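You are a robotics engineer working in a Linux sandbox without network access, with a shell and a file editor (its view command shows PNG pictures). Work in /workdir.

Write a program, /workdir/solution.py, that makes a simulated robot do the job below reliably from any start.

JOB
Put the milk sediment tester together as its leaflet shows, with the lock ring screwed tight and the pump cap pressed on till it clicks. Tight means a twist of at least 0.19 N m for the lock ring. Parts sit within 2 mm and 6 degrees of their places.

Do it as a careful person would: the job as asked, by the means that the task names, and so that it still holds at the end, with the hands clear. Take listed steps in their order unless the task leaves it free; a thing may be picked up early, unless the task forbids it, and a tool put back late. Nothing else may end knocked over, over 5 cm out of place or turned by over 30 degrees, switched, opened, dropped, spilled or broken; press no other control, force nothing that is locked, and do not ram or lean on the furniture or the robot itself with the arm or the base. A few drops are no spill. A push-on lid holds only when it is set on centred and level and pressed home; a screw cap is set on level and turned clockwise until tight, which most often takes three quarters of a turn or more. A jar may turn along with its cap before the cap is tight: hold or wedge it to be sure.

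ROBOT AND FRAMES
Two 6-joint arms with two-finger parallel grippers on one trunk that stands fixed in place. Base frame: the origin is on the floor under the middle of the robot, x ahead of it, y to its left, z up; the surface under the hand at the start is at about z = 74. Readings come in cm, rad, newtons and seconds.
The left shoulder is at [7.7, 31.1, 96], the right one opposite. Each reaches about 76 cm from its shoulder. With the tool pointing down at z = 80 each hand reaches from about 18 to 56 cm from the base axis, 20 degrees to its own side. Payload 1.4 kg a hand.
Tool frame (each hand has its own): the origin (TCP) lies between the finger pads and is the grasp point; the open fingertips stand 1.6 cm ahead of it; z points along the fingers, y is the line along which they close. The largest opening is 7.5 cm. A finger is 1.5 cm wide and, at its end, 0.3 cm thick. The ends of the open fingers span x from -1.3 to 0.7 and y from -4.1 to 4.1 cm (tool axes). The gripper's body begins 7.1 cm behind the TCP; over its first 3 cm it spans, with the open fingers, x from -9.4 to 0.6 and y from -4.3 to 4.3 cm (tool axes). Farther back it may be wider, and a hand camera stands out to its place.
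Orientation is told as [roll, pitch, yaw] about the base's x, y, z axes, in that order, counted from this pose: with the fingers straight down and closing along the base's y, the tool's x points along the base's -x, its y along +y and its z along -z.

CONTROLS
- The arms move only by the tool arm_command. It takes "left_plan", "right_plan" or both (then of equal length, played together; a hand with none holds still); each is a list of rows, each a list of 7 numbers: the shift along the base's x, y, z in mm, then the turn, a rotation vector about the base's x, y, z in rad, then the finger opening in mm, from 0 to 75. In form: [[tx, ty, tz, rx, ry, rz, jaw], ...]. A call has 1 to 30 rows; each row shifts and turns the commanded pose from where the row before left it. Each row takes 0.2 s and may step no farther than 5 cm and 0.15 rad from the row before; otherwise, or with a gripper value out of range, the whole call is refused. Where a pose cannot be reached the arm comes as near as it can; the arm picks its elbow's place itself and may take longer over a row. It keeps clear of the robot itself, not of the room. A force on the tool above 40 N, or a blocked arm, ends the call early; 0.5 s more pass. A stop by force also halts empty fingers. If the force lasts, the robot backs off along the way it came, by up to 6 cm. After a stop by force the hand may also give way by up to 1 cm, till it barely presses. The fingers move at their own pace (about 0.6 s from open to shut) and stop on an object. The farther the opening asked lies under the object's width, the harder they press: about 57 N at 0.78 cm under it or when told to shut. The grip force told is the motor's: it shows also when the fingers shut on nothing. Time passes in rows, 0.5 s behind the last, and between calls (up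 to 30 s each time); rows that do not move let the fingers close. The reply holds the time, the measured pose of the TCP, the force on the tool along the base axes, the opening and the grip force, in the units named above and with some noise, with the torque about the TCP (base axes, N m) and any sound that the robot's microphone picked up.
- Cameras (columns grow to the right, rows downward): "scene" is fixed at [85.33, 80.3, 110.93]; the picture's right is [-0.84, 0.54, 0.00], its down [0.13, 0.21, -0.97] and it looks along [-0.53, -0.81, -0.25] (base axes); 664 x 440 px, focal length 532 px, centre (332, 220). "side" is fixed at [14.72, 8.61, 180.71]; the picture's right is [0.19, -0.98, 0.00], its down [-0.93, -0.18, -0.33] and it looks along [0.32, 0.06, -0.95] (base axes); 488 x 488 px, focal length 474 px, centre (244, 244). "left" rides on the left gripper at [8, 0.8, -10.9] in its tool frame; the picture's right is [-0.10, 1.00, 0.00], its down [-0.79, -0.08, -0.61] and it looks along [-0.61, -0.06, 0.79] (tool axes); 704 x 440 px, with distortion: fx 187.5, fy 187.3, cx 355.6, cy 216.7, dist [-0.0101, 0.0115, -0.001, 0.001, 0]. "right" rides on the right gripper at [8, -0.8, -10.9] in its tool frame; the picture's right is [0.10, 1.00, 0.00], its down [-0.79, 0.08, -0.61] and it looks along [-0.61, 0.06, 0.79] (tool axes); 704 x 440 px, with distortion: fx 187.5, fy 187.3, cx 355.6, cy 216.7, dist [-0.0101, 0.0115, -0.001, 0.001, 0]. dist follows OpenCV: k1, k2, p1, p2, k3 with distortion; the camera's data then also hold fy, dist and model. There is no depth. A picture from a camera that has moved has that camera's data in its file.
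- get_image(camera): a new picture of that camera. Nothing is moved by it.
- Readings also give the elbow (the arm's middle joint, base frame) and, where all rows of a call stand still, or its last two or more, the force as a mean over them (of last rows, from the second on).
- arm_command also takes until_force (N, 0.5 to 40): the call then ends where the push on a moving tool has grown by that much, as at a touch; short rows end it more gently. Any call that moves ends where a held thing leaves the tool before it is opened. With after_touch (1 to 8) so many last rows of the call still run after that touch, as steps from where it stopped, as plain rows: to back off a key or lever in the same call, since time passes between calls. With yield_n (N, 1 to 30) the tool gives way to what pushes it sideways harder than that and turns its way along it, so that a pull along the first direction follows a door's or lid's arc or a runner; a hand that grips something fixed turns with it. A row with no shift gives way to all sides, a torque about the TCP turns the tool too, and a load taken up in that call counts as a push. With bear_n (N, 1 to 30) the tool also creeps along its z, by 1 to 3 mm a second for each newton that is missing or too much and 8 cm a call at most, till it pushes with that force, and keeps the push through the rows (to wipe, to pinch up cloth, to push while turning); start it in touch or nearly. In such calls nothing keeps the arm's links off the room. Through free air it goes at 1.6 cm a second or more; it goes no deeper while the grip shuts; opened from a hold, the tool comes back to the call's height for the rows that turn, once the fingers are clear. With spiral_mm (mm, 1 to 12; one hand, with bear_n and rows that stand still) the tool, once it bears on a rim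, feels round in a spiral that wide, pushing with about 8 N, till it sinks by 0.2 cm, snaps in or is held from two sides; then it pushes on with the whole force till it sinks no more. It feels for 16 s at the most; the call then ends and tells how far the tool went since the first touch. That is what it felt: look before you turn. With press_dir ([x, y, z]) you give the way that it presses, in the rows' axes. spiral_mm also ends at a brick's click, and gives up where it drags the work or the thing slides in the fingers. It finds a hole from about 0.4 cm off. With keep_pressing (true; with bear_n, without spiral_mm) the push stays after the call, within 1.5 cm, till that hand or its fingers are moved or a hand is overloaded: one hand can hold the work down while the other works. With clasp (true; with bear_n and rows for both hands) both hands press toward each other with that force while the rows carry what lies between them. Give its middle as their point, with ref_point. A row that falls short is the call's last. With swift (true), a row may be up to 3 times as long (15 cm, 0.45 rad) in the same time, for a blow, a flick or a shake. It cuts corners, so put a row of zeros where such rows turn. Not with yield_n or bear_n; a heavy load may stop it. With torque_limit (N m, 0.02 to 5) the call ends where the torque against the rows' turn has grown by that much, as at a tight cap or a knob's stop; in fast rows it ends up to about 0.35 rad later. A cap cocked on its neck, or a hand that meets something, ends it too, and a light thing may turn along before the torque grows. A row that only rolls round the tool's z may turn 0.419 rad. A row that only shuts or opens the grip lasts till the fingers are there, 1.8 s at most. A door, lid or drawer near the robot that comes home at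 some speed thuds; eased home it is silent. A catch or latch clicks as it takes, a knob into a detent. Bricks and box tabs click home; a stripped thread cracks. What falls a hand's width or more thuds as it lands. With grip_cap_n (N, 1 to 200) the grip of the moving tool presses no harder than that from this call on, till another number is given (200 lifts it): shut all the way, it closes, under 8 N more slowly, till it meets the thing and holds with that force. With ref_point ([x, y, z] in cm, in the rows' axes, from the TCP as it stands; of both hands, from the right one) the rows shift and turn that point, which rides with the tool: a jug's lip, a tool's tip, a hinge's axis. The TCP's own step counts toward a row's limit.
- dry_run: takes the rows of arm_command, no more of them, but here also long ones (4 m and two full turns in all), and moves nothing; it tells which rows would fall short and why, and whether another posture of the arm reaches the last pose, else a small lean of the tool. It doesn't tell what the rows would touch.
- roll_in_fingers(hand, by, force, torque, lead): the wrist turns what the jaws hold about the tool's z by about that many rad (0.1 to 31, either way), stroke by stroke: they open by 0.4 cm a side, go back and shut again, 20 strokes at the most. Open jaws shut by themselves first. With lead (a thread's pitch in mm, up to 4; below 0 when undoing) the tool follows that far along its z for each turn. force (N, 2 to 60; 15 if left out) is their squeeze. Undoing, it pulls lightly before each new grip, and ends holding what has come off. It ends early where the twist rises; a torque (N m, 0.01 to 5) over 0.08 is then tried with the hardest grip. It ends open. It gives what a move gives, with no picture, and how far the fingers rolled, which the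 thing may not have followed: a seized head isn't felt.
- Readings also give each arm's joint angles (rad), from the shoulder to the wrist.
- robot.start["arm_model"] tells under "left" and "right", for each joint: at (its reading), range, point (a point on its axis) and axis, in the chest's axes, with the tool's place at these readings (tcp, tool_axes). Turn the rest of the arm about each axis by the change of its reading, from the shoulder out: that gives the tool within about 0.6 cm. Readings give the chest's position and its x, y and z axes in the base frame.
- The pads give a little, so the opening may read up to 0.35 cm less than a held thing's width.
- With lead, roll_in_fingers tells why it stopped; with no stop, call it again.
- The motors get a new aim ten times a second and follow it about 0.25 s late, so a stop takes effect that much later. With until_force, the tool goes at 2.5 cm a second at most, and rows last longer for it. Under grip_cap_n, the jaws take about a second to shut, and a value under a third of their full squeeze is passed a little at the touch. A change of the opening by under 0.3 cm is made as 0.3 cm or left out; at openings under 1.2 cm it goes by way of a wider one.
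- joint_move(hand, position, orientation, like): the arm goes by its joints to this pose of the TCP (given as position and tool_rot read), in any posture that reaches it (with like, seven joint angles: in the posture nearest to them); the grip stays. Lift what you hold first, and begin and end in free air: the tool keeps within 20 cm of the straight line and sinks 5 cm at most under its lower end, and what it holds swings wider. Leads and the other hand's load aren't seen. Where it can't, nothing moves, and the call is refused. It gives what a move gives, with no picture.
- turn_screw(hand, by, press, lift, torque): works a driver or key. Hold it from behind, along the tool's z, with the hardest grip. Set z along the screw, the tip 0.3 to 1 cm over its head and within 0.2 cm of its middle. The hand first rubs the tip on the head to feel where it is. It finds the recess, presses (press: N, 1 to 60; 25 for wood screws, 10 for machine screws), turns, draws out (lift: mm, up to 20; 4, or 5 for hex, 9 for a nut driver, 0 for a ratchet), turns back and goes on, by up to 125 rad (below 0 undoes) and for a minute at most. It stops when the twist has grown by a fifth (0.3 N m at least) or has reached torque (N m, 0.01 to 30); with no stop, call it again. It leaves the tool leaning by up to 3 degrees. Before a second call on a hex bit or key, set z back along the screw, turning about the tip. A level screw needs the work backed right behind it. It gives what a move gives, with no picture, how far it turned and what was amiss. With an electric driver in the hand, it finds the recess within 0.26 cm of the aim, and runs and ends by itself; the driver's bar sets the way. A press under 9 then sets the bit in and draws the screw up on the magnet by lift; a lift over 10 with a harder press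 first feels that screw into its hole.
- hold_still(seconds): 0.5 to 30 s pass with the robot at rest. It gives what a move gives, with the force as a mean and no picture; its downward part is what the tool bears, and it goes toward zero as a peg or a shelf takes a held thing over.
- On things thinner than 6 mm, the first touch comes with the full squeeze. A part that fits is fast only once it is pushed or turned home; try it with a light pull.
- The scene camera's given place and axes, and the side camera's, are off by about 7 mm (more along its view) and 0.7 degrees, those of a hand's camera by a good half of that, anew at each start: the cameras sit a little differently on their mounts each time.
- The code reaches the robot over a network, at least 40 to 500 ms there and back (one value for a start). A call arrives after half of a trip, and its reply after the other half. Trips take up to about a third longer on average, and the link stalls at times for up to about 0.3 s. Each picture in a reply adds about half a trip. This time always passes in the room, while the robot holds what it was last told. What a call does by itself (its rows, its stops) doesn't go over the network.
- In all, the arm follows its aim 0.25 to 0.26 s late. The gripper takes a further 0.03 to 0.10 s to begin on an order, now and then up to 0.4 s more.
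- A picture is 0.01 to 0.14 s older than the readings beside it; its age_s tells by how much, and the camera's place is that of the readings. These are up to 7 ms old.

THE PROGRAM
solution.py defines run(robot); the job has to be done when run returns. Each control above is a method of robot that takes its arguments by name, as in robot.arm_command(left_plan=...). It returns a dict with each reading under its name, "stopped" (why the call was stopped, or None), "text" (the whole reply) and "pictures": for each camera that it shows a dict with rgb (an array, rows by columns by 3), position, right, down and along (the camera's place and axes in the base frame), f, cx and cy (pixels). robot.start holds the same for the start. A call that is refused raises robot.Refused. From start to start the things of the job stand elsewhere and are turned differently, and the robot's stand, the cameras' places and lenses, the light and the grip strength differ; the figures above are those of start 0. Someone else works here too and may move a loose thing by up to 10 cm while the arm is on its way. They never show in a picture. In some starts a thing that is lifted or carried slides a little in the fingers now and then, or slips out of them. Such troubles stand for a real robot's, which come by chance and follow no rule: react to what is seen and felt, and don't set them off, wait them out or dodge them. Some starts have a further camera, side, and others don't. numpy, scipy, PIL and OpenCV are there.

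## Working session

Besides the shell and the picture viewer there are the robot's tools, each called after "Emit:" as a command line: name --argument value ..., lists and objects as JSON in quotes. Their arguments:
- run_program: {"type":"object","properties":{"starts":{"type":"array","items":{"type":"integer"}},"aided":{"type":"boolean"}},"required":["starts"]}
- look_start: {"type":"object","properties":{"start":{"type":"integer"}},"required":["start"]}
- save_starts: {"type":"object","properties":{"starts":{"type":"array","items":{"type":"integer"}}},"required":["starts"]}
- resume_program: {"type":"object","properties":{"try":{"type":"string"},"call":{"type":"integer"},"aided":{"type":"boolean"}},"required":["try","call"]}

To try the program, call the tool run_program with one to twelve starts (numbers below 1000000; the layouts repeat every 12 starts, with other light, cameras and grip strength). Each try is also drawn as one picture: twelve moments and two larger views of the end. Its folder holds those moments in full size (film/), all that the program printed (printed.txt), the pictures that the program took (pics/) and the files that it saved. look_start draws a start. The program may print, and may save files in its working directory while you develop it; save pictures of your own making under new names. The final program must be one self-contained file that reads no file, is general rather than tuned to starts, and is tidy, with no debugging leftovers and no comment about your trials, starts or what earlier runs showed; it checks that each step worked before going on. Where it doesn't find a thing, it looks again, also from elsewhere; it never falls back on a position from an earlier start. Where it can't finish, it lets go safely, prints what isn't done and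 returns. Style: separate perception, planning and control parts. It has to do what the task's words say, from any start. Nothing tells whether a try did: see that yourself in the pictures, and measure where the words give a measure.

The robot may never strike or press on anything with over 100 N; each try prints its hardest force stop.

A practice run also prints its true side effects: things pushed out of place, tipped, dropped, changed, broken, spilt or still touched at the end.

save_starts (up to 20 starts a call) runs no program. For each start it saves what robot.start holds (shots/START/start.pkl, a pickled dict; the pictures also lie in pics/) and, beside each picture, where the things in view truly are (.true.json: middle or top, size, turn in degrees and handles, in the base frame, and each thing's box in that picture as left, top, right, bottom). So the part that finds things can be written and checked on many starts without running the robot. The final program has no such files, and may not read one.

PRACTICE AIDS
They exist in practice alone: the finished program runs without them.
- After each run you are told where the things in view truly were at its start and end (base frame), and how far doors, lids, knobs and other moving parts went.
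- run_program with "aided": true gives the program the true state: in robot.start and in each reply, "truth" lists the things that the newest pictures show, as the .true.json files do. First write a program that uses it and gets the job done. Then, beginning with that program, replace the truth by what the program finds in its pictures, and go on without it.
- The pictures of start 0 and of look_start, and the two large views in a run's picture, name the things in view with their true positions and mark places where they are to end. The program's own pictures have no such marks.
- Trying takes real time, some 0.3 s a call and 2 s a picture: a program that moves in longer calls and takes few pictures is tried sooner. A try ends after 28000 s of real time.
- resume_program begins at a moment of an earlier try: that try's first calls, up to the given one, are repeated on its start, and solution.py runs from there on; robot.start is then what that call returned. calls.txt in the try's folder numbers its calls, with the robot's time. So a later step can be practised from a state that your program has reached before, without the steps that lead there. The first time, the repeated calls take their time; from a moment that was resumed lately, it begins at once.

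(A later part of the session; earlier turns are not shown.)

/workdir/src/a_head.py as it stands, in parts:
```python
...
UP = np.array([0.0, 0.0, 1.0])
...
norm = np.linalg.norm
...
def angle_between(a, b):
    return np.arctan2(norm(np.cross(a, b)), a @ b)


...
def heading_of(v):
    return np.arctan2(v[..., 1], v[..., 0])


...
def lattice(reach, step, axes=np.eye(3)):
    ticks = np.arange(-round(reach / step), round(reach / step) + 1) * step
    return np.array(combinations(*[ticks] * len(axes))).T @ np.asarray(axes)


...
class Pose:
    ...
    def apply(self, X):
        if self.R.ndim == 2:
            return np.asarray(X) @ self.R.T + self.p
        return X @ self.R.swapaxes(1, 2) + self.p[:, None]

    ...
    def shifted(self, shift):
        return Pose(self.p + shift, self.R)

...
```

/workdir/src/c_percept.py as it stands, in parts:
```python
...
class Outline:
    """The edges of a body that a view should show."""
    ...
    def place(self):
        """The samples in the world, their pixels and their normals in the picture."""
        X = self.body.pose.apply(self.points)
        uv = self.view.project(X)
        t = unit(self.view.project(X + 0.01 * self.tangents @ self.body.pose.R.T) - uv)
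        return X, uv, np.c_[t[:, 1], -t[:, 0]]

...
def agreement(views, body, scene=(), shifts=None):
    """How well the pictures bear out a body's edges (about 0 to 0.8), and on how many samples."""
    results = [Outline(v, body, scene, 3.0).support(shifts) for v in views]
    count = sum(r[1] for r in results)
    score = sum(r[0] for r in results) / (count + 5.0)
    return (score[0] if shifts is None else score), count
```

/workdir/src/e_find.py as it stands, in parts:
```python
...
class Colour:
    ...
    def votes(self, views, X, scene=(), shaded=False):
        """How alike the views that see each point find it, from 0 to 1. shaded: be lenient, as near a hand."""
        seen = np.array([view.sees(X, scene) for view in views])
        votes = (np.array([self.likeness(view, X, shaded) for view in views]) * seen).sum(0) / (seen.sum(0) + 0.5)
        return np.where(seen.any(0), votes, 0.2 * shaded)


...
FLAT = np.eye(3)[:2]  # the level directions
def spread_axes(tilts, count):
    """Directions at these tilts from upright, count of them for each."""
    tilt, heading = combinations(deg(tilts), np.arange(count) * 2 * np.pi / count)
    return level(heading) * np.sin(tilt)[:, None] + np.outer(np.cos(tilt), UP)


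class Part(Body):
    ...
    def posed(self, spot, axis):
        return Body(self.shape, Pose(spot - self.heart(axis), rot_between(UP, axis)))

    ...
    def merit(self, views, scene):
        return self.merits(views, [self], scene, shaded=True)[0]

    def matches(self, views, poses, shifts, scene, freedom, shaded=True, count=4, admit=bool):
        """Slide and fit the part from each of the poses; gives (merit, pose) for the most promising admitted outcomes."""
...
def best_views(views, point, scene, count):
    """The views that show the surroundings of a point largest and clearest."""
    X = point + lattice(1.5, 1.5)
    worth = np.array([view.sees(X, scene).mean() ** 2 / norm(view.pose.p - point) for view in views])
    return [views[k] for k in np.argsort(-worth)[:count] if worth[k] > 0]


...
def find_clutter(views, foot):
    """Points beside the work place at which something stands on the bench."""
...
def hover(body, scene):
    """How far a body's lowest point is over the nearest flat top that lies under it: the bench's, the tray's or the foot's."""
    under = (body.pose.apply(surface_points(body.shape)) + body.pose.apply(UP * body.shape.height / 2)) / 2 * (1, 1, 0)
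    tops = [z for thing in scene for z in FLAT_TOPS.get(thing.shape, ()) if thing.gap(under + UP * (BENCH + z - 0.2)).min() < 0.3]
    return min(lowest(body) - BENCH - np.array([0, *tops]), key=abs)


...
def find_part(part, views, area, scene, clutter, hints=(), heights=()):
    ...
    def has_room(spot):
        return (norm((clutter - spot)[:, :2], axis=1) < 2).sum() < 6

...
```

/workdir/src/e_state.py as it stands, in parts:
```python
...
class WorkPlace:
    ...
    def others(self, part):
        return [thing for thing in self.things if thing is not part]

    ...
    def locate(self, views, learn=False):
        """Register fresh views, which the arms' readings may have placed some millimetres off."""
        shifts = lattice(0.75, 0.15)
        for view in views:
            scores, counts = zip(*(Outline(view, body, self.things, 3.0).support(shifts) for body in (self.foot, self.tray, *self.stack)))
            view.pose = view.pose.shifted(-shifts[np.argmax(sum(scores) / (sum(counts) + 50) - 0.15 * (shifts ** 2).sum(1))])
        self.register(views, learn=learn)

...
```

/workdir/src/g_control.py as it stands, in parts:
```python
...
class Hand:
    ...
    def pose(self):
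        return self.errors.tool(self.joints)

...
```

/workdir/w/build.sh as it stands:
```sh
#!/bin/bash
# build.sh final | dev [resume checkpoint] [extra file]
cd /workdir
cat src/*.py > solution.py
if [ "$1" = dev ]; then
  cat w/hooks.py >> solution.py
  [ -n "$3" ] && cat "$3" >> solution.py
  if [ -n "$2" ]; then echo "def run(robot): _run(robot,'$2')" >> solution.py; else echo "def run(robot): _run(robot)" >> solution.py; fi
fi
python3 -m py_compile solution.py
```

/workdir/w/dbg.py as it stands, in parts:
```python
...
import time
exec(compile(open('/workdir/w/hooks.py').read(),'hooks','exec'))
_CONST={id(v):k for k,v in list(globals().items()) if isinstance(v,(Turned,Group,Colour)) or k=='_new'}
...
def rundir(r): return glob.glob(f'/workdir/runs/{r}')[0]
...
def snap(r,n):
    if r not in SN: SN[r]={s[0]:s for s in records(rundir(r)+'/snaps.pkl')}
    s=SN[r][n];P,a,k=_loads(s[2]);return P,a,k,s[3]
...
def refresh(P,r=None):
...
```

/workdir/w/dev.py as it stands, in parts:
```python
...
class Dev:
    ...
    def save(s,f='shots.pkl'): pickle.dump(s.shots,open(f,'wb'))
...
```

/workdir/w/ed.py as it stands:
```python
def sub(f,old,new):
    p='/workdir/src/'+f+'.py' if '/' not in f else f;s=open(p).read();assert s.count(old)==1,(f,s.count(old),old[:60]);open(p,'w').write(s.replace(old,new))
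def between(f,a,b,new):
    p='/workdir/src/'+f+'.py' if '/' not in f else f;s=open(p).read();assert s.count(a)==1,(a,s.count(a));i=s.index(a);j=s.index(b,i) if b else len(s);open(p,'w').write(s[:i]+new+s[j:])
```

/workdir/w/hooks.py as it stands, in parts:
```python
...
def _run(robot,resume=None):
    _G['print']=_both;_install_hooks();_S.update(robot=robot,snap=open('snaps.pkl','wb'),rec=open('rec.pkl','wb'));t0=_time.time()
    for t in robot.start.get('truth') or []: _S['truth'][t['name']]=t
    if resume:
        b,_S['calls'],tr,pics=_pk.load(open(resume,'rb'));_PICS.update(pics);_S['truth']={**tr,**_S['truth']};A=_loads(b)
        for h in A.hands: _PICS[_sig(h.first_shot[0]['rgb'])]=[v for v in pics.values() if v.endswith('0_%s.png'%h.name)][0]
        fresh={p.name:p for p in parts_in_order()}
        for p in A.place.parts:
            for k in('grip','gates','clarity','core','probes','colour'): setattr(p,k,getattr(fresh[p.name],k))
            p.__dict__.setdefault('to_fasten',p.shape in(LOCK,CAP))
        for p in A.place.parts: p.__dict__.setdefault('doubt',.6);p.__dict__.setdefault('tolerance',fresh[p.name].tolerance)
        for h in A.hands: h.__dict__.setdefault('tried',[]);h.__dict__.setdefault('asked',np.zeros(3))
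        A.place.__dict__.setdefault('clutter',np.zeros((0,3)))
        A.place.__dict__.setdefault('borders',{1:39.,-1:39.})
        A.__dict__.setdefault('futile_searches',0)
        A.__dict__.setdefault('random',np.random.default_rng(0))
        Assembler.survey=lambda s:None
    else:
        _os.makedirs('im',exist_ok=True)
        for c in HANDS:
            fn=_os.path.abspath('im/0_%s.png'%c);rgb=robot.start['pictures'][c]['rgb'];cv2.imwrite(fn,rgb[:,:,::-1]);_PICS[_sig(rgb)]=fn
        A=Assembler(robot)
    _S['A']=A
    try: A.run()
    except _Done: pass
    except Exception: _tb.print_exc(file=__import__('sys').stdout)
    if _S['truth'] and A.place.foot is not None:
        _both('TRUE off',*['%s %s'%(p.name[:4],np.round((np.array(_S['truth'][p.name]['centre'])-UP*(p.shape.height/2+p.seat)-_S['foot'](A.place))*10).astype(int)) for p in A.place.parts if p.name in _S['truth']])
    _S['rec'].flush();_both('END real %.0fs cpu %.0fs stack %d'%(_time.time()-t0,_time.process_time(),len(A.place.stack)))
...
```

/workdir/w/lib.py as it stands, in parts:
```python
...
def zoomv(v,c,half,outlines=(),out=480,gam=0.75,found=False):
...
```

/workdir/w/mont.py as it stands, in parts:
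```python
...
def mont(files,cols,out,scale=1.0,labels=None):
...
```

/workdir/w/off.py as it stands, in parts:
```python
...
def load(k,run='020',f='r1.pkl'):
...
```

```bash
cd /workdir/w; export OMP_NUM_THREADS=1 OPENBLAS_NUM_THREADS=1; cat > t81.py <<'EOF'
from dbg import *
for r in sys.argv[1:]:
    P,a,k,T=snap(r,2);np.save(rundir(r)+'/clutter.npy',find_clutter(a[1],P.foot))
EOF
python3 t81.py 046_start226 046_start227
python3 - <<'EOF'
import sys;sys.path.insert(0,'.')
from ed import *
sub('/workdir/w/hooks.py',"        A.place.__dict__.setdefault('clutter',np.zeros((0,3)))\n","        _c=_os.path.dirname(resume)+'/clutter.npy';A.place.__dict__.setdefault('clutter',np.load(_c) if _os.path.exists(_c) else np.zeros((0,3)))\n")
EOF
cd ..; w/build.sh dev /workdir/runs/046_start226/ck_592.pkl
```

```text
(no output)
```

Emit:
resume_program --try "046_start226" --call 592 --aided true

```text
start 226: the program ran to its end; ended at 5094 s after 646 calls; force stops 0; side effects: none; picture: runs/051_start226/film.png
truly, at the start (base frame, cm): drain insert middle [32.7, 7.0, 75.1], turned -17.0 degrees; sieve disc middle [48.3, 13.7, 76.4], turned -85.0 degrees; seal ring middle [42.6, 31.8, 74.7], turned -100.0 degrees; filter pad middle [43.0, 14.0, 76.4], turned -90.0 degrees; tester barrel middle [62.8, 13.9, 79.0], turned 79.0 degrees; lock ring middle [56.3, -24.2, 76.2], turned -19.0 degrees; pump cap middle [39.4, -19.6, 76.4], turned -70.0 degrees; test sample middle [39.0, 43.5, 78.0], turned -90.0 degrees; test sample middle [46.5, 43.5, 78.0], turned -90.0 degrees; test sample middle [39.0, 51.0, 78.0], turned -90.0 degrees; test sample middle [54.0, 43.5, 78.0], turned -90.0 degrees; test sample middle [46.5, 51.0, 78.0], turned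 -90.0 degrees; test sample middle [39.0, 58.5, 78.0], turned -90.0 degrees; clamp knob middle [46.0, -42.5, 75.1], turned -90.0 degrees; test sample middle [46.5, 58.5, 78.0], turned -90.0 degrees
truly, at the end (base frame, cm): drain insert middle [51.9, 0.0, 80.9], turned 60.0 degrees; seal ring middle [51.9, 0.1, 82.8], turned -150.0 degrees; filter pad middle [51.9, 0.0, 82.9], turned -138.0 degrees; tester barrel middle [37.7, -4.6, 76.1], turned 39.0 degrees; lock ring middle [56.3, -24.2, 76.2], turned -19.0 degrees; pump cap middle [39.4, -19.6, 76.4], turned -70.0 degrees; test sample middle [39.0, 43.5, 78.0], turned -90.0 degrees; test sample middle [46.5, 43.5, 78.0], turned -90.0 degrees; test sample middle [39.0, 51.0, 78.0], turned -90.0 degrees; rubber stopper middle [37.8, -50.5, 75.9], turned -90.0 degrees; clamp knob middle [46.0, -42.5, 75.1], turned -90.0 degrees; rubber stopper middle [43.0, -50.5, 75.9], turned -90.0 degrees; test sample middle [46.5, 51.0, 78.0], turned -90.0 degrees; test sample middle [54.0, 43.5, 78.0], turned -90.0 degrees; rubber stopper middle [37.8, -56.5, 75.9], turned -90.0 degrees; test sample middle [39.0, 58.5, 78.0], turned -90.0 degrees
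[661] tester barrel: the tester barrel is no longer where it was seen
[761] tester barrel: there is no way to take hold of it
[885] tester barrel: the tester barrel was not found
[968] tester barrel: the tester barrel is no longer where it was seen
[1121] tester barrel: the tester barrel was not found
[1237] the tester barrel was not found
[1238] Not done: tester barrel, lock ring, pump cap
[1238] TRUE off drai [-1  0  0] siev [-1  0  0] seal [-1  1  0] filt [-1  0  0] test [-143  -46 -120] lock [  43 -242  -61] pump [-126 -196 -197]
[1238] END real 6971s cpu 6081s stack 4
```

```bash
cd /workdir; cat runs/051_start226/log.txt | cut -c1-200 | head -60
```

```text
[592 1113s] ==== checkpoint tester
[607 1144s] #1 held tester 0.41 off [-0.9 -2.7 -1.2] tilt 12.5/92 true off [ 158.   91. -120.] in hand [4.71 0.02 5.85]
[615 1172s] #2 search tester barrel 4 0.87 [62.88  8.08 76.18]  est-true [ 0.  -1.8 -1.3] tilt 92/92
[623 1200s] #3 search tester barrel 6 0.84 [62.91  8.06 76.17]  est-true [ 0.3 -1.9 -1.4] tilt 92/92
[623 1200s] ==== checkpoint tester
[623 1200s] PLAN tester barrel cost 9.9 left hd 10 tilt 45 stage [34.74 -0.11 76.25]
[629 1245s] #4 track tester barrel True 1.02  est-true [ 0.  -2.4 -0.4] tilt 92/92
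[632 1250s] #5 track tester barrel True 1.12  est-true [ 1.  -2.1 -1.6] tilt 92/92
[637 1258s] #6 track tester barrel True 0.94  est-true [ 1.  -1.6 -1.3] tilt 92/92
[639 1263s] shut left 3.65
[641 1265s] #7 held tester 1.29 off [103.5  82.5 -53.7] tilt 90.6/94  est-true [-0.3 -1.1  1.4] tilt 91/94 in hand [ 2.96  0.   -2.5 ]
[645 1276s] #8 held tester 1.10 off [-169.1   -2.7  -34.5] tilt 90.1/93  est-true [-1.7  0.2  3. ] tilt 90/93 in hand [ 2.94 -0.01 -2.43]
[647 1279s] #9 held tester 1.08 off [-172.3   -2.4  -63. ] tilt 91.1/93  est-true [-2.8 -0.2  2.7] tilt 91/93 in hand [ 2.94  0.01 -2.44]
[652 1288s] ==== checkpoint tester
[652 1288s] PLAN tester barrel cost 1.5 right hd -52 tilt 26 stage None
[659 1306s] #10 track tester barrel False -0.12  est-true [1.9 2.6 1.9] tilt 91/92
[661 1312s] tester barrel: the tester barrel is no longer where it was seen
[661 1312s] ==== checkpoint tester
[673 1344s] #11 search tester barrel 2 0.64 [ 69.39 -13.16  74.52] 
[681 1398s] #12 search tester barrel 4 0.79 [ 73.39 -23.66  83.66]  est-true [ 333.4 -190.1   31.5] tilt 152/92
[689 1452s] #13 search tester barrel 6 0.53 [ 73.01 -23.93  83.71] 
[697 1503s] #14 search tester barrel 8 0.68 [38.89 42.2  74.05]  est-true [ 12.3 467.3  29.5] tilt 1/92
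[705 1556s] #15 search tester barrel 10 0.37 [35.88 -2.14 74.11] 
[713 1611s] #16 search tester barrel 12 0.40 [35.89 -2.13 73.98] 
[721 1661s] #17 search tester barrel 14 0.44 [34.46 -0.68 76.29] 
[729 1717s] #18 search tester barrel 14 0.53 [34.48 -0.6  76.38] 
[737 1774s] #19 search tester barrel 14 0.52 [34.48 -0.6  76.38] 
[745 1831s] #20 search tester barrel 14 0.38 [34.48 -0.74 76.29] 
[753 1882s] #21 search tester barrel 14 0.49 [34.45 -0.6  76.35] 
[761 1938s] #22 search tester barrel 14 0.85 [38.74 42.3  74.06]  est-true [ 14.2 463.7  29.2] tilt 7/92
[761 1938s] ==== checkpoint tester
[761 1938s] tester barrel: there is no way to take hold of it
[761 1938s] ==== checkpoint tester
[769 1990s] #23 search tester barrel 2 0.58 [39.76 40.06 89.32] 
[777 2037s] #24 search tester barrel 4 0.50 [69.09 57.98 81.36] 
[782 2085s] #25 search tester barrel 5 0.56 [38.71 42.12 84.09] 
[789 2132s] #26 search tester barrel 7 0.58 [35.57 -2.49 74.  ] 
[797 2185s] #27 search tester barrel 9 0.45 [35.62 -2.33 74.09] 
[805 2238s] #28 search tester barrel 11 0.45 [35.62 -2.33 74.09] 
[813 2289s] #29 search tester barrel 13 0.37 [35.6  -2.33 74.02] 
[821 2343s] #30 search tester barrel 14 0.43 [34.48 -0.69 76.24] 
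[829 2398s] #31 search tester barrel 14 0.49 [38.69 41.26 78.81] 
[837 2455s] #32 search tester barrel 14 0.79 [39.19 41.85 74.11]  est-true [ 14.7 463.8  30.1] tilt 1/92
[845 2506s] #33 search tester barrel 14 0.51 [39.11 41.96 78.37] 
[853 2559s] #34 search tester barrel 14 0.49 [38.5  42.43 78.45] 
[861 2614s] #35 search tester barrel 14 0.49 [38.5  42.43 78.45] 
[869 2667s] #36 search tester barrel 14 0.45 [39.51 42.14 78.19] 
[877 2722s] #37 search tester barrel 14 0.45 [39.51 42.14 78.19] 
[885 2772s] #38 search tester barrel 14 0.28 [34.49 -0.63 76.36] 
[885 2772s] tester barrel: the tester barrel was not found
[885 2772s] ==== checkpoint tester
[893 2825s] #39 search tester barrel 14 0.60 [ 73.42 -24.29  83.61] 
[897 2867s] #40 search tester barrel 14 0.60 [ 73.48 -24.75  83.51] 
[905 2920s] #41 search tester barrel 14 0.47 [35.83 -2.37 74.3 ] 
[913 2974s] #42 search tester barrel 14 0.43 [35.78 -2.17 74.18] 
[921 3027s] #43 search tester barrel 14 0.42 [35.98 -2.24 73.99] 
[929 3077s] #44 search tester barrel 14 0.41 [34.48 -0.76 76.26] 
[937 3131s] #45 search tester barrel 14 0.57 [38.56 42.09 78.5 ] 
[945 3186s] #46 search tester barrel 14 0.84 [38.98 42.11 74.03]  est-true [ 12.5 466.6  29.3] tilt 1/92
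[953 3240s] #47 search tester barrel 14 0.74 [39.24 42.11 74.1 ]  est-true [ 15.9 466.3  29.9] tilt 1/92
```

```bash
cd /workdir/w; export OMP_NUM_THREADS=1 OPENBLAS_NUM_THREADS=1; cat t71.py; cat > t82.py <<'EOF'
from dbg import *
# show lying barrel views at the given true pose
R=sys.argv[1];ims=[]
for n,idx in ((10,[0]),(11,[0,1]),(17,[-1,-2,-3,-4,-5])):
    P,a,k,T=snap(R,n);refresh(P);part,views=a[:2]
    if n==10: P.locate(views);pose=part.pose
    part.pose=pose;t=T[part.name]
    sc=P.others(part)
    for i in idx:
        v=views[i];part.pose=pose
        print(n,i,'dist %.0f'%norm(v.pose.p-part.middle),'edges %.2f n=%.0f'%agreement([v],part,sc),'colour %.2f'%part.colour.votes([v],part.pose.apply(part.probes),sc,True).mean(),part.merit([v],sc),part.middle-t['centre'],t['tilt'])
        o=[Outline(v,part,P.things)]
        for oo in ((),o): ims.append(zoomv(v,part.middle,7,oo,320))
mont(ims,4,'a.png')
EOF
python3 t82.py 051_start226
```

```text
from dbg import *
# views of a snapshot zoomed at the true place of the part
r,n=sys.argv[1],int(sys.argv[2]);P,a,k,T=snap(r,n);part,views=a[:2];t=T[part.name];print(t)
c=np.array(t['centre']);ims=[]
for v in best_views(views,c,[],6): ims.append(zoomv(v,c,float(os.environ.get('H',9)),(),400))
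mont(ims,3,'a.png')
10 0 dist 20 edges -0.04 n=330 colour 0.62 -0.14050986484300337 [0.19 0.26 0.19] 92
11 0 dist 23 edges 0.13 n=330 colour 0.60 0.3923165485507054 [0.19 0.26 0.19] 92
11 1 dist 22 edges 0.05 n=277 colour 0.62 0.15342259081131576 [0.19 0.26 0.19] 92
17 -1 dist 19 edges 0.00 n=0 colour 0.20 0.0 [0.19 0.26 0.19] 92
17 -2 dist 39 edges 0.13 n=275 colour 0.56 0.42135123387782225 [0.19 0.26 0.19] 92
17 -3 dist 31 edges 0.09 n=298 colour 0.52 0.29107462263736433 [0.19 0.26 0.19] 92
17 -4 dist 17 edges 0.00 n=0 colour 0.20 0.0 [0.19 0.26 0.19] 92
17 -5 dist 25 edges 0.00 n=0 colour 0.20 0.0 [0.19 0.26 0.19] 92
```

View /workdir/w/a.png

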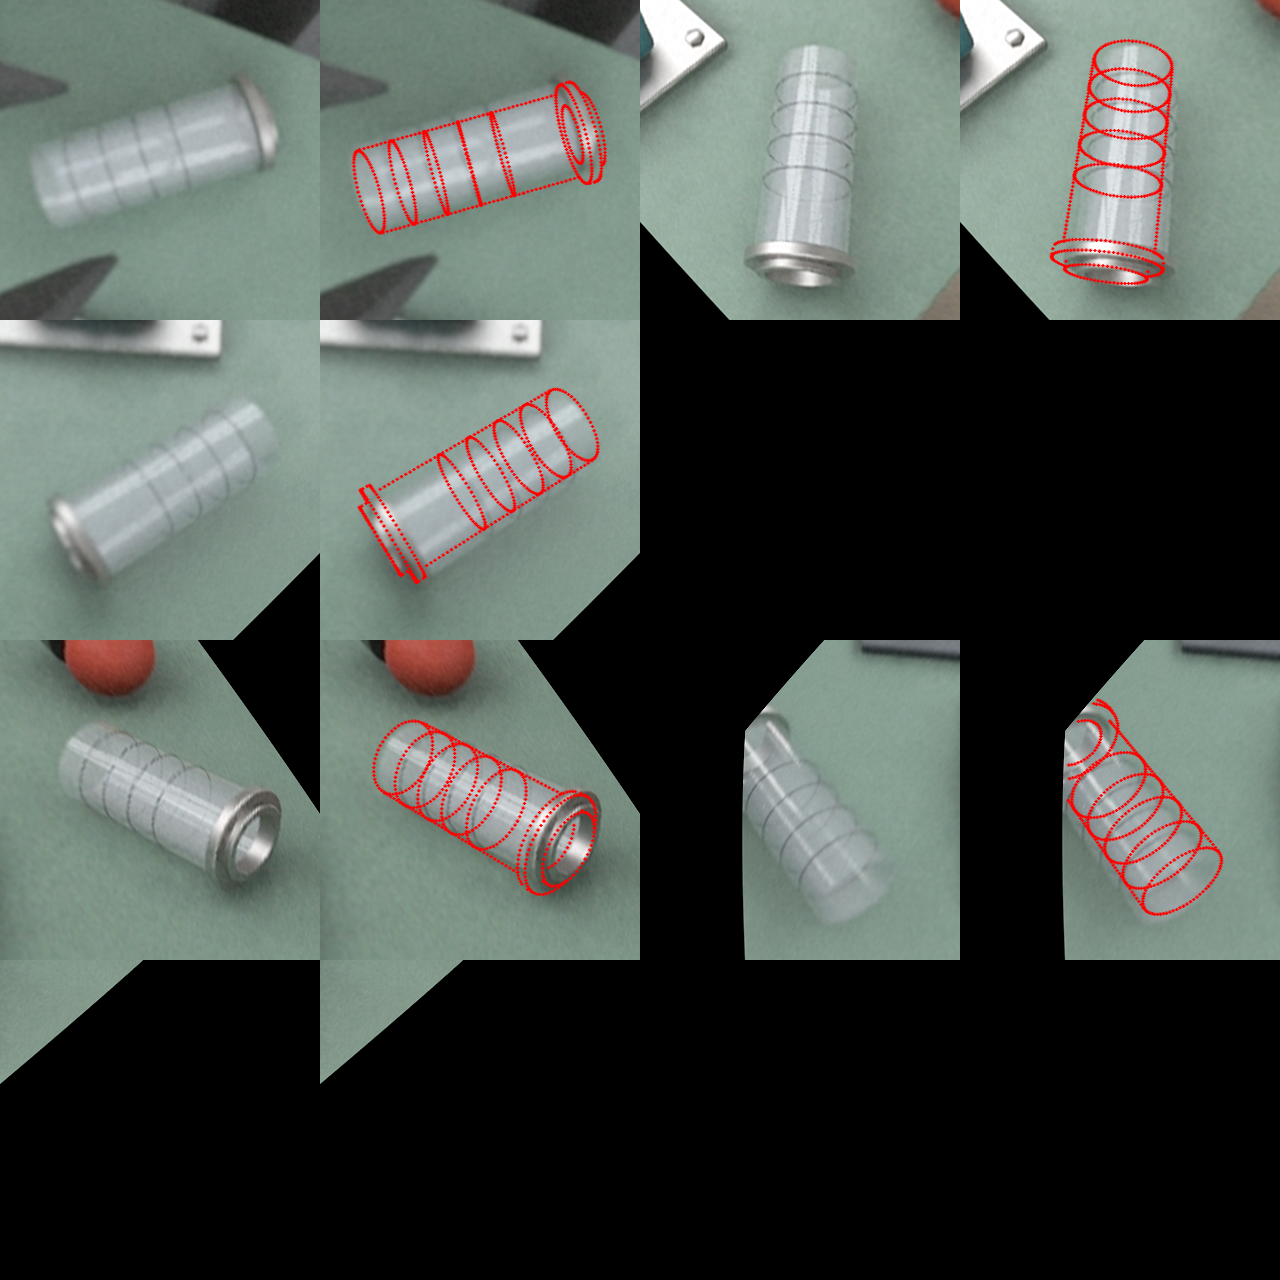

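```bash
cd /workdir; grep -v "^$" src/c_percept.py | cut -c1-190
```

```text
# ======================================================================================
# Perception: pictures and the fitting of shapes to their edges
# ======================================================================================
class Estimate:
    """A pose to be refined, with what was believed of it before."""
    size = 6
    def __init__(self, pose):
        self.pose, self.prior, self.information = pose, None, None
    def believe(self, shift, turn, axes=np.eye(3), pose=None):
        """Take pose (else the present one) as a prior, with these deviations along and about the axes."""
        frame = np.kron(np.eye(2), axes)
        self.prior = pose or self.pose
        self.information = frame * np.r_[np.broadcast_to(shift, 3), np.broadcast_to(turn, 3)] ** -2.0 @ frame.T
        return self
    def error(self):
        return self.pose.minus(self.prior)
    def step(self, delta):
        self.pose = self.pose.stepped(delta)
class Body(Estimate):
    def __init__(self, shape, pose):
        super().__init__(pose)
        self.shape = shape
    def hides(self, X, eye):
        return self.shape.hides(self.pose.local(X), self.pose.local(eye))
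    def gap(self, X):
        return self.shape.gap(self.pose.local(X))
class View(Estimate):
    """A picture with the pose of its camera (x right, y down, z along)."""
    blockers = ()
    def __init__(self, picture):
        axes = orthonormal(np.array([picture["right"], picture["down"], picture["along"]], float).T)
        super().__init__(Pose(picture["position"], axes))
        self.rgb = np.ascontiguousarray(picture["rgb"], np.uint8)
        self.focal = np.array([picture["f"], picture.get("fy", picture["f"])], float)
        self.centre = np.array([picture["cx"], picture["cy"]], float)
        self.dist = np.array(picture.get("dist", np.zeros(5)), float)
    def image(self):
        return self.rgb.astype(np.float32)
    def field(self):
        return edge_field(self.image, 0.9)
    def bench_colour(self):
        X = lattice(1, 0.05, [(14, 0, 0), (0, 36, 0)]) + (47, -4, BENCH)
        colours = self.sample(self.project(X[self.sees(X)]), method=cv2.INTER_LINEAR) if self.sees(X).any() else self.image[0]
        green = colours[:, 1] > 1.05 * np.maximum(colours[:, 0], colours[:, 2])
        return np.median(colours[green] if green.sum() > 20 else colours, 0) + 1
    def project(self, X):
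        P = self.pose.local(X)
        z = np.maximum(P[..., 2], 0.05)
        x, y = P[..., 0] / z, P[..., 1] / z
        k1, k2, p1, p2, k3 = self.dist
        r2 = np.minimum(x * x + y * y, 5.0)
        k = 1 + r2 * (k1 + r2 * (k2 + r2 * k3))
        u = x * k + 2 * p1 * x * y + p2 * (r2 + 2 * x * x)
        v = y * k + 2 * p2 * x * y + p1 * (r2 + 2 * y * y)
        return np.stack([u, v], -1) * self.focal + self.centre
    def normalised(self, pixels):
        K = np.array([[self.focal[0], 0, self.centre[0]], [0, self.focal[1], self.centre[1]], [0, 0, 1]])
        points = np.asarray(pixels, float).reshape(-1, 1, 2)
        return cv2.undistortPointsIter(points, K, self.dist, None, None, (3, 30, 1e-9)).reshape(-1, 2)
    def frames(self, X, border=4):
        uv, (rows, columns) = self.project(X), self.rgb.shape[:2]
        inside = (uv > border).all(-1) & (uv < [columns - 1 - border, rows - 1 - border]).all(-1)
        return inside & (self.pose.local(X)[..., 2] > 1.0)
    def sees(self, X, scene=()):
        """Which points lie in the picture and are hidden neither by a hand nor by the scene."""
        seen = self.frames(X)
        for thing in [*self.blockers, *scene]:
            if seen.any():
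                seen[seen] = ~thing.hides(X[seen], self.pose.p)
        return seen
    def pixel_size(self, X):
        return max(self.pose.local(X)[2], 0.4 * norm(X - self.pose.p)) / self.focal[0]
    def sample(self, uv, image=None, method=cv2.INTER_CUBIC):
        image = self.image if image is None else image
        flat = uv.reshape(-1, 2).clip(-99, 9999).astype(np.float32)
        grid = np.r_[flat, np.zeros((-len(flat) % 256, 2), np.float32)].reshape(-1, 256, 2)
        values = cv2.remap(image, grid, None, method, borderMode=cv2.BORDER_REPLICATE)
        return values.reshape(grid.shape[0] * 256, -1)[:len(flat)].reshape(*uv.shape[:-1], -1)
def edge_field(image, blur, faint=0.16):
    """Per pixel the direction of the edge as (cos 2a, sin 2a), fading to zero where there is none."""
    smooth = cv2.GaussianBlur(np.sqrt(image.clip(min=0) + 10), (0, 0), blur)
    gx, gy = cv2.Sobel(smooth, -1, 1, 0, scale=0.125), cv2.Sobel(smooth, -1, 0, 1, scale=0.125)
    xx, yy, xy = (gx * gx).sum(2), (gy * gy).sum(2), (gx * gy).sum(2)
    energy = xx + yy + 1e-9
    gain = 1 / (energy + faint * np.sqrt(energy) + faint ** 2 / 2)
    return np.dstack([(xx - yy) * gain, 2 * xy * gain])
class Outline:
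    """The edges of a body that a view should show."""
    def __init__(self, view, body, scene=(), spacing=2.0):
        eye = body.pose.local(view.pose.p)
        rows = body.shape.edges(eye, spacing * view.pixel_size(body.pose.p))
        if len(rows):
            rows = rows[view.sees(body.pose.apply(rows[:, :3]), [b for b in scene if b is not body])]
        self.view, self.body = view, body
        self.points, self.tangents, self.kind, self.weight, self.label = rows[:, :3], rows[:, 3:6], *rows[:, 6:].T
    def place(self):
        """The samples in the world, their pixels and their normals in the picture."""
        X = self.body.pose.apply(self.points)
        uv = self.view.project(X)
        t = unit(self.view.project(X + 0.01 * self.tangents @ self.body.pose.R.T) - uv)
        return X, uv, np.c_[t[:, 1], -t[:, 0]]
    def support(self, shifts=None):
        """Sum of the picture's agreement with the samples, for each shift of the body, and its most."""
        shifts = np.zeros((1, 3)) if shifts is None else shifts
        if not len(self.points):
            return np.zeros(len(shifts)), 0.0
        X, _, n = self.place()
        field = self.view.sample(self.view.project(X + shifts[:, None]), self.view.field, cv2.INTER_LINEAR)
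        wanted = np.c_[n[:, 0] ** 2 - n[:, 1] ** 2, 2 * n[:, 0] * n[:, 1]] * self.weight[:, None]
        return (field * wanted).sum((1, 2)), self.weight.sum()
    def cede(self, rival):
        """Give up the samples that fall on the edges of another outline."""
        if len(self.points) and len(rival.points):
            (_, uv, n), (_, rival_uv, rival_n) = self.place(), rival.place()
            across = n @ rival_uv.T - (n * uv).sum(1)[:, None]
            self.weight = self.weight * ~((cdist(uv, rival_uv) < 2.5) & (np.abs(across) < 1.1) & (np.abs(n @ rival_n.T) > 0.95)).any(1)
    def search(self, reach):
        """Look across each sample, up to reach pixels, for the picture's edge."""
        _, uv, n = self.place()
        s = np.arange(-reach - 3.0, reach + 3.01, 0.5)
        along = np.c_[-n[:, 1], n[:, 0]]
        pixels = uv[:, None, None] + s[:, None, None] * n[:, None, None] + np.array([-1, 0, 1])[:, None] * along[:, None, None]
        profile = self.view.sample(pixels).mean(2)
        x = np.arange(-4, 5) * 0.5
        bell = np.exp(-x * x / (2 * 0.65 ** 2))
        slope = x * bell / (x * x * bell).sum()
        trough = (x * x - (x * x * bell).sum() / bell.sum()) * bell
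        windows = np.lib.stride_tricks.sliding_window_view(profile, 9, axis=1)
        response = np.where(self.kind[:, None] == DARK_LINE,
                            (windows.mean(2) @ (4 * trough / np.abs(trough).sum())).clip(min=0),
                            norm(windows @ slope, axis=2))
        s, before, here, after = s[5:-5], response[:, :-2], response[:, 1:-1], response[:, 2:]
        peak = (here >= before) & (here > after)
        merit = peak * np.sqrt(here) * np.exp(-0.5 * (s / (0.6 * reach + 0.3)) ** 2)
        i, k = np.arange(len(uv)), merit.argmax(1)
        bend = np.minimum(before[i, k] - 2 * here[i, k] + after[i, k], -1e-6)
        offset = s[k] + 0.25 * ((before[i, k] - after[i, k]) / bend).clip(-1, 1)
        strength = here[i, k] * peak[i, k]
        self.found = uv + offset[:, None] * n
        self.trust = self.weight * strength ** 2 / (strength ** 2 + 9.0 ** 2)
        self.scale = 0.3 * reach + 0.05
    def misses(self):
        _, uv, n = self.place()
        return ((self.found - uv) * n).sum(1)
    def linearise(self):
        X, uv, n = self.place()
        miss = ((self.found - uv) * n).sum(1)
        a = np.stack([((self.view.project(X + 0.01 * e) - uv) * n).sum(1) for e in np.eye(3)], 1) / 0.01
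        w = np.sqrt(self.trust / (1 + (miss / self.scale) ** 2) ** 2) / 0.6
        J = np.c_[a, np.cross(X - self.body.pose.p, a), -a, -np.cross(X - self.view.pose.p, a)] * w[:, None]
        return [self.body, self.view], J.T @ J, -J.T @ (miss * w)
def solve_step(free, factors):
    """One Gauss-Newton step on the free estimates; gives the covariance of each."""
    ends = np.cumsum([e.size for e in free])
    span = {id(e): np.arange(end - e.size, end) for e, end in zip(free, ends)}
    H, g = 1e-4 * np.eye(ends[-1]), np.zeros(ends[-1])
    for e in free:
        if e.information is not None:
            H[np.ix_(span[id(e)], span[id(e)])] += e.information
            g[span[id(e)]] += e.information @ e.error()
    for factor in factors:
        members, Hf, gf = factor.linearise()
        index = np.concatenate([span.get(id(e), np.full(e.size, -1)) for e in members])
        own = np.flatnonzero(index >= 0)
        H[np.ix_(index[own], index[own])] += Hf[np.ix_(own, own)]
        g[index[own]] += gf[own]
    covariance = np.linalg.inv(H)
    delta = -covariance @ g
    for e in free:
        e.step(delta[span[id(e)]])
        e.covariance = covariance[np.ix_(span[id(e)], span[id(e)])]
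def fit(views, bodies, free, reaches=(3, 2, 1.5), scene=(), factors=()):
    """Move the free views and bodies until the bodies' edges lie on those in the pictures."""
    scene = [*bodies, *(b for b in scene if b not in bodies)]
    outlines = []
    for k, reach in enumerate(reaches):
        if k == 0 or reaches[k - 1] > 2:
            outlines = [Outline(v, b, scene) for v in views for b in bodies]
            outlines = [o for o in outlines if len(o.points) > 3]
        for outline in outlines:
            outline.search(reach)
        for _ in range(3):
            solve_step(free, [*outlines, *factors])
    return outlines
def agreement(views, body, scene=(), shifts=None):
    """How well the pictures bear out a body's edges (about 0 to 0.8), and on how many samples."""
    results = [Outline(v, body, scene, 3.0).support(shifts) for v in views]
    count = sum(r[1] for r in results)
    score = sum(r[0] for r in results) / (count + 5.0)
    return (score[0] if shifts is None else score), count
```

```bash
cd /workdir/w; export OMP_NUM_THREADS=1 OPENBLAS_NUM_THREADS=1; cat > t83.py <<'EOF'
from dbg import *
P,a,k,T=snap('051_start226',14);c=P.clutter;print(len(c))
im=np.full((500,1300,3),255,np.uint8)
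for p in c: cv2.circle(im,(int(650-p[1]*10),int(750-p[0]*10)),3,(0,0,0),-1)
for x in (39,46.5,54):
    for y in (43.5,51,58.5): cv2.circle(im,(int(650-y*10),int(750-x*10)),20,(0,0,255),1)
cv2.imwrite('a.png',im)
EOF
python3 t83.py
```

```text
1868
```

View /workdir/w/a.png

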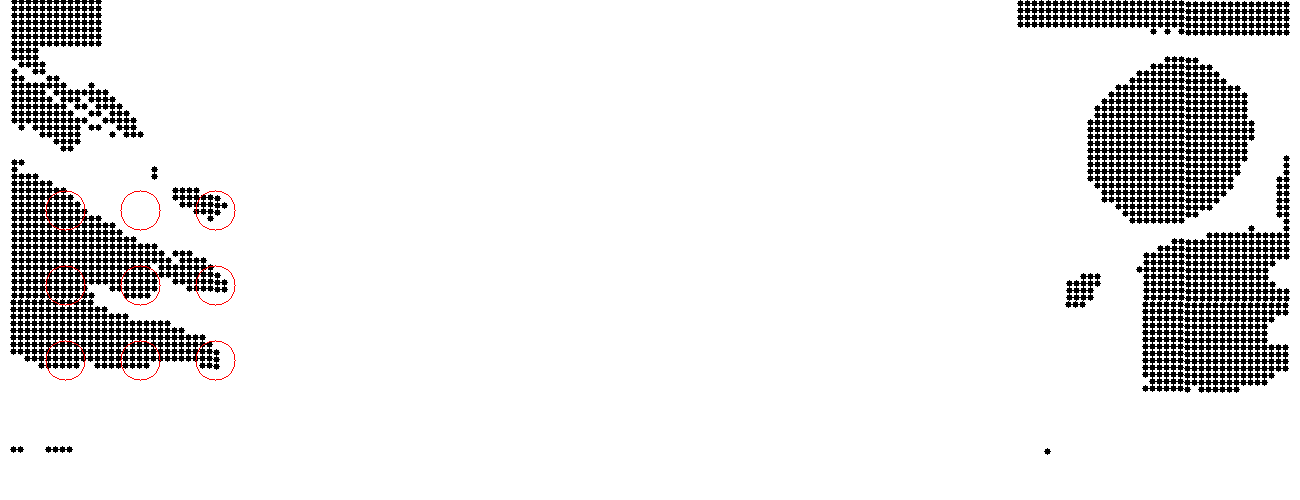

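```bash
cd /workdir/w; export OMP_NUM_THREADS=1 OPENBLAS_NUM_THREADS=1; cat > e1.py <<'EOF'
from ed import *
sub('e_find','axis=1) < 2).sum() < 6','axis=1) < 3).sum() < 5')
EOF
python3 e1.py; cat > t84.py <<'EOF'
from dbg import *
R='051_start226'
import builtins
f0=fit
for n in (11,15,17,20):
    P,a,k,T=snap(R,n);refresh(P);part,views=a[:2];sc=P.others(part);c=np.array(T[part.name]['centre'])
    near=best_views(views,c,sc,6)
    for nv in (6,3):
      for count,step in ((36,.2),(72,.2),(72,.3),(120,.3)):
        for reaches in ((3,2,1.5),(6,4,3,2,1.5)):
            globals()['fit']=None
            import lib
            lib.fit=lambda v,b,fr,r=(3,2,1.5),s=(),**kw: f0(v,b,fr,reaches,s,**kw)
            t=time.time();spot=c+(1,-1,0)
            bodies=[part.posed(spot,ax) for ax in spread_axes([92],count)]
            poses=[b.pose.shifted(-hover(b,sc)*UP) for b in bodies]
            m,p=max(part.matches(near[:nv],poses,lattice(3.4,step,FLAT),sc,(0.5,0.1),False,4),key=first)
            print(n,len(near[:nv]),count,step,reaches[0],'%.2f'%m,(p.apply(5*UP)-c)*10,'%.1fs'%(time.time()-t),flush=True)
      if len(near)<=3: break
EOF
timeout 560 python3 t84.py
```

```text
11 2 36 0.2 3 0.34 [-1.26  0.44 -0.1 ] 3.6s
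11 2 36 0.2 6 0.33 [-1.43  0.48  0.08] 3.5s
11 2 72 0.2 3 0.34 [-1.26  0.44 -0.1 ] 6.0s
11 2 72 0.2 6 0.33 [-1.43  0.48  0.08] 5.6s
11 2 72 0.3 3 0.38 [-0.43  0.2  -1.33] 2.4s
11 2 72 0.3 6 0.34 [-1.33  0.4  -0.16] 2.6s
11 2 120 0.3 3 0.45 [ 0.73  0.86 -1.64] 3.8s
11 2 120 0.3 6 0.36 [-1.21  0.32 -0.37] 4.6s
15 4 36 0.2 3 0.34 [15.99  3.44  0.35] 5.7s
15 4 36 0.2 6 0.35 [16.66  3.22  0.18] 6.1s
15 4 72 0.2 3 0.34 [15.99  3.44  0.35] 10.9s
15 4 72 0.2 6 0.35 [16.66  3.22  0.18] 11.6s
15 4 72 0.3 3 0.33 [ 9.78 17.24  0.56] 5.7s
15 4 72 0.3 6 0.33 [10.39 20.17  1.58] 6.5s
15 4 120 0.3 3 0.34 [10.   16.86  0.18] 8.8s
15 4 120 0.3 6 0.33 [10.03 16.64  1.23] 8.8s
15 3 36 0.2 3 0.35 [15.63  3.46  1.08] 4.6s
15 3 36 0.2 6 0.37 [15.93  3.2   1.35] 5.7s
15 3 72 0.2 3 0.35 [15.63  3.46  1.08] 10.2s
15 3 72 0.2 6 0.37 [15.93  3.2   1.35] 9.9s
15 3 72 0.3 3 0.33 [ 9.69 17.29  0.65] 3.5s
15 3 72 0.3 6 0.33 [13.23 16.99  0.55] 3.8s
15 3 120 0.3 3 0.33 [10.55 19.57 -0.19] 5.4s
15 3 120 0.3 6 0.36 [11.48 19.54 -1.3 ] 6.9s
17 6 36 0.2 3 0.44 [-0.83  0.38  0.06] 9.1s
17 6 36 0.2 6 0.41 [-0.38 -0.03 -1.31] 10.1s
17 6 72 0.2 3 0.45 [-1.18 -0.12 -0.15] 17.8s
17 6 72 0.2 6 0.45 [-0.49 -0.04 -1.25] 18.9s
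17 6 72 0.3 3 0.40 [-0.2   0.13 -1.31] 7.7s
17 6 72 0.3 6 0.41 [-0.35 -0.03 -1.37] 7.2s
17 6 120 0.3 3 0.48 [-1.01 -0.43 -0.62] 10.8s
17 6 120 0.3 6 0.44 [-0.46 -0.05 -1.3 ] 13.0s
17 3 36 0.2 3 0.35 [15.63  3.46  1.08] 4.1s
17 3 36 0.2 6 0.37 [15.93  3.2   1.35] 4.6s
17 3 72 0.2 3 0.35 [15.63  3.46  1.08] 7.8s
17 3 72 0.2 6 0.37 [15.93  3.2   1.35] 7.4s
17 3 72 0.3 3 0.33 [ 9.69 17.29  0.65] 3.2s
17 3 72 0.3 6 0.33 [13.23 16.99  0.55] 3.8s
17 3 120 0.3 3 0.33 [10.55 19.57 -0.19] 6.1s
17 3 120 0.3 6 0.36 [11.48 19.54 -1.3 ] 6.1s
20 6 36 0.2 3 0.33 [28.04 -8.36 -0.12] 8.3s
20 6 36 0.2 6 0.40 [-0.7  -0.06 -0.53] 10.0s
20 6 72 0.2 3 0.32 [30.02 -9.86  0.26] 17.5s
20 6 72 0.2 6 0.40 [-0.7  -0.06 -0.53] 18.5s
20 6 72 0.3 3 0.31 [31.02 -6.56  0.08] 6.7s
20 6 72 0.3 6 0.31 [30.96 -6.35 -0.02] 6.4s
20 6 120 0.3 3 0.39 [ 0.17  1.01 -0.31] 9.6s
20 6 120 0.3 6 0.36 [-0.47 -0.04 -0.94] 10.1s
20 3 36 0.2 3 0.41 [-22.73 -22.28  -0.82] 3.7s
20 3 36 0.2 6 0.38 [24.68  6.16  0.58] 4.0s
20 3 72 0.2 3 0.38 [24.42  6.36  0.58] 7.3s
20 3 72 0.2 6 0.38 [24.68  6.16  0.58] 7.6s
20 3 72 0.3 3 0.39 [-23.1  -22.37   0.02] 3.0s
20 3 72 0.3 6 0.38 [-23.62 -22.07   0.26] 3.3s
20 3 120 0.3 3 0.36 [25.29  4.65  0.21] 4.9s
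20 3 120 0.3 6 0.37 [25.57  4.92  0.79] 5.3s
```

```bash
cd /workdir/w; export OMP_NUM_THREADS=1 OPENBLAS_NUM_THREADS=1; cat > t85.py <<'EOF'
from dbg import *
R='051_start226'
P,a,k,T=snap(R,11);refresh(P);part,views=a[:2];sc=P.others(part);c=np.array(T[part.name]['centre']);print(T[part.name])
bodies=[part.posed(c,ax) for ax in spread_axes([92],120)]
poses=[b.pose.shifted(-hover(b,sc)*UP) for b in bodies];ims=[]
for vs in (views,views[:1],views[1:]):
    m,p=max(part.matches(vs,poses,lattice(1,.15,FLAT),sc,(0.5,0.1),False,4),key=first);part.pose=p
    print(m,(p.apply(5*UP)-c)*10,np.degrees(heading_of(p.axis)),np.degrees(angle_between(p.axis,UP)),[(agreement([v],part,sc),part.colour.votes([v],p.apply(part.probes),sc).mean()) for v in views])
    for v in views: ims.append(zoomv(v,c,7,[Outline(v,part,sc)],420))
mont(ims,2,'a.png')
EOF
python3 t85.py
```

```text
{'name': 'tester barrel', 'centre': [37.7, -4.6, 76.1], 'size': [4.5, 4.5, 10.0], 'yaw': 39.0, 'tilt': 92, 'foot_top_z': [73.6, 78.5]}
0.3678384089857337 [-0.93  0.29 -0.65] -50.26870482944905 91.77820987481351 [((np.float64(0.16609209754936882), np.float64(323.79999999999995)), np.float64(0.4028876211646166)), ((np.float64(0.060126660548151495), np.float64(281.5)), np.float64(0.4282803904928709))]
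0.6505271664137144 [-0.88  1.14  0.27] -49.74890794394105 92.24509486103082 [((np.float64(0.20816869325238863), np.float64(329.0)), np.float64(0.3720746436330124)), ((np.float64(0.08148285400772105), np.float64(282.2)), np.float64(0.4061811287897256))]
0.41165552160500946 [-3.85 -3.56 -3.36] -51.58303028606342 92.31227235220295 [((np.float64(0.0823651760689381), np.float64(317.29999999999995)), np.float64(0.4260644010809666)), ((np.float64(0.13172976691360302), np.float64(281.5)), np.float64(0.46477683259521513))]
```

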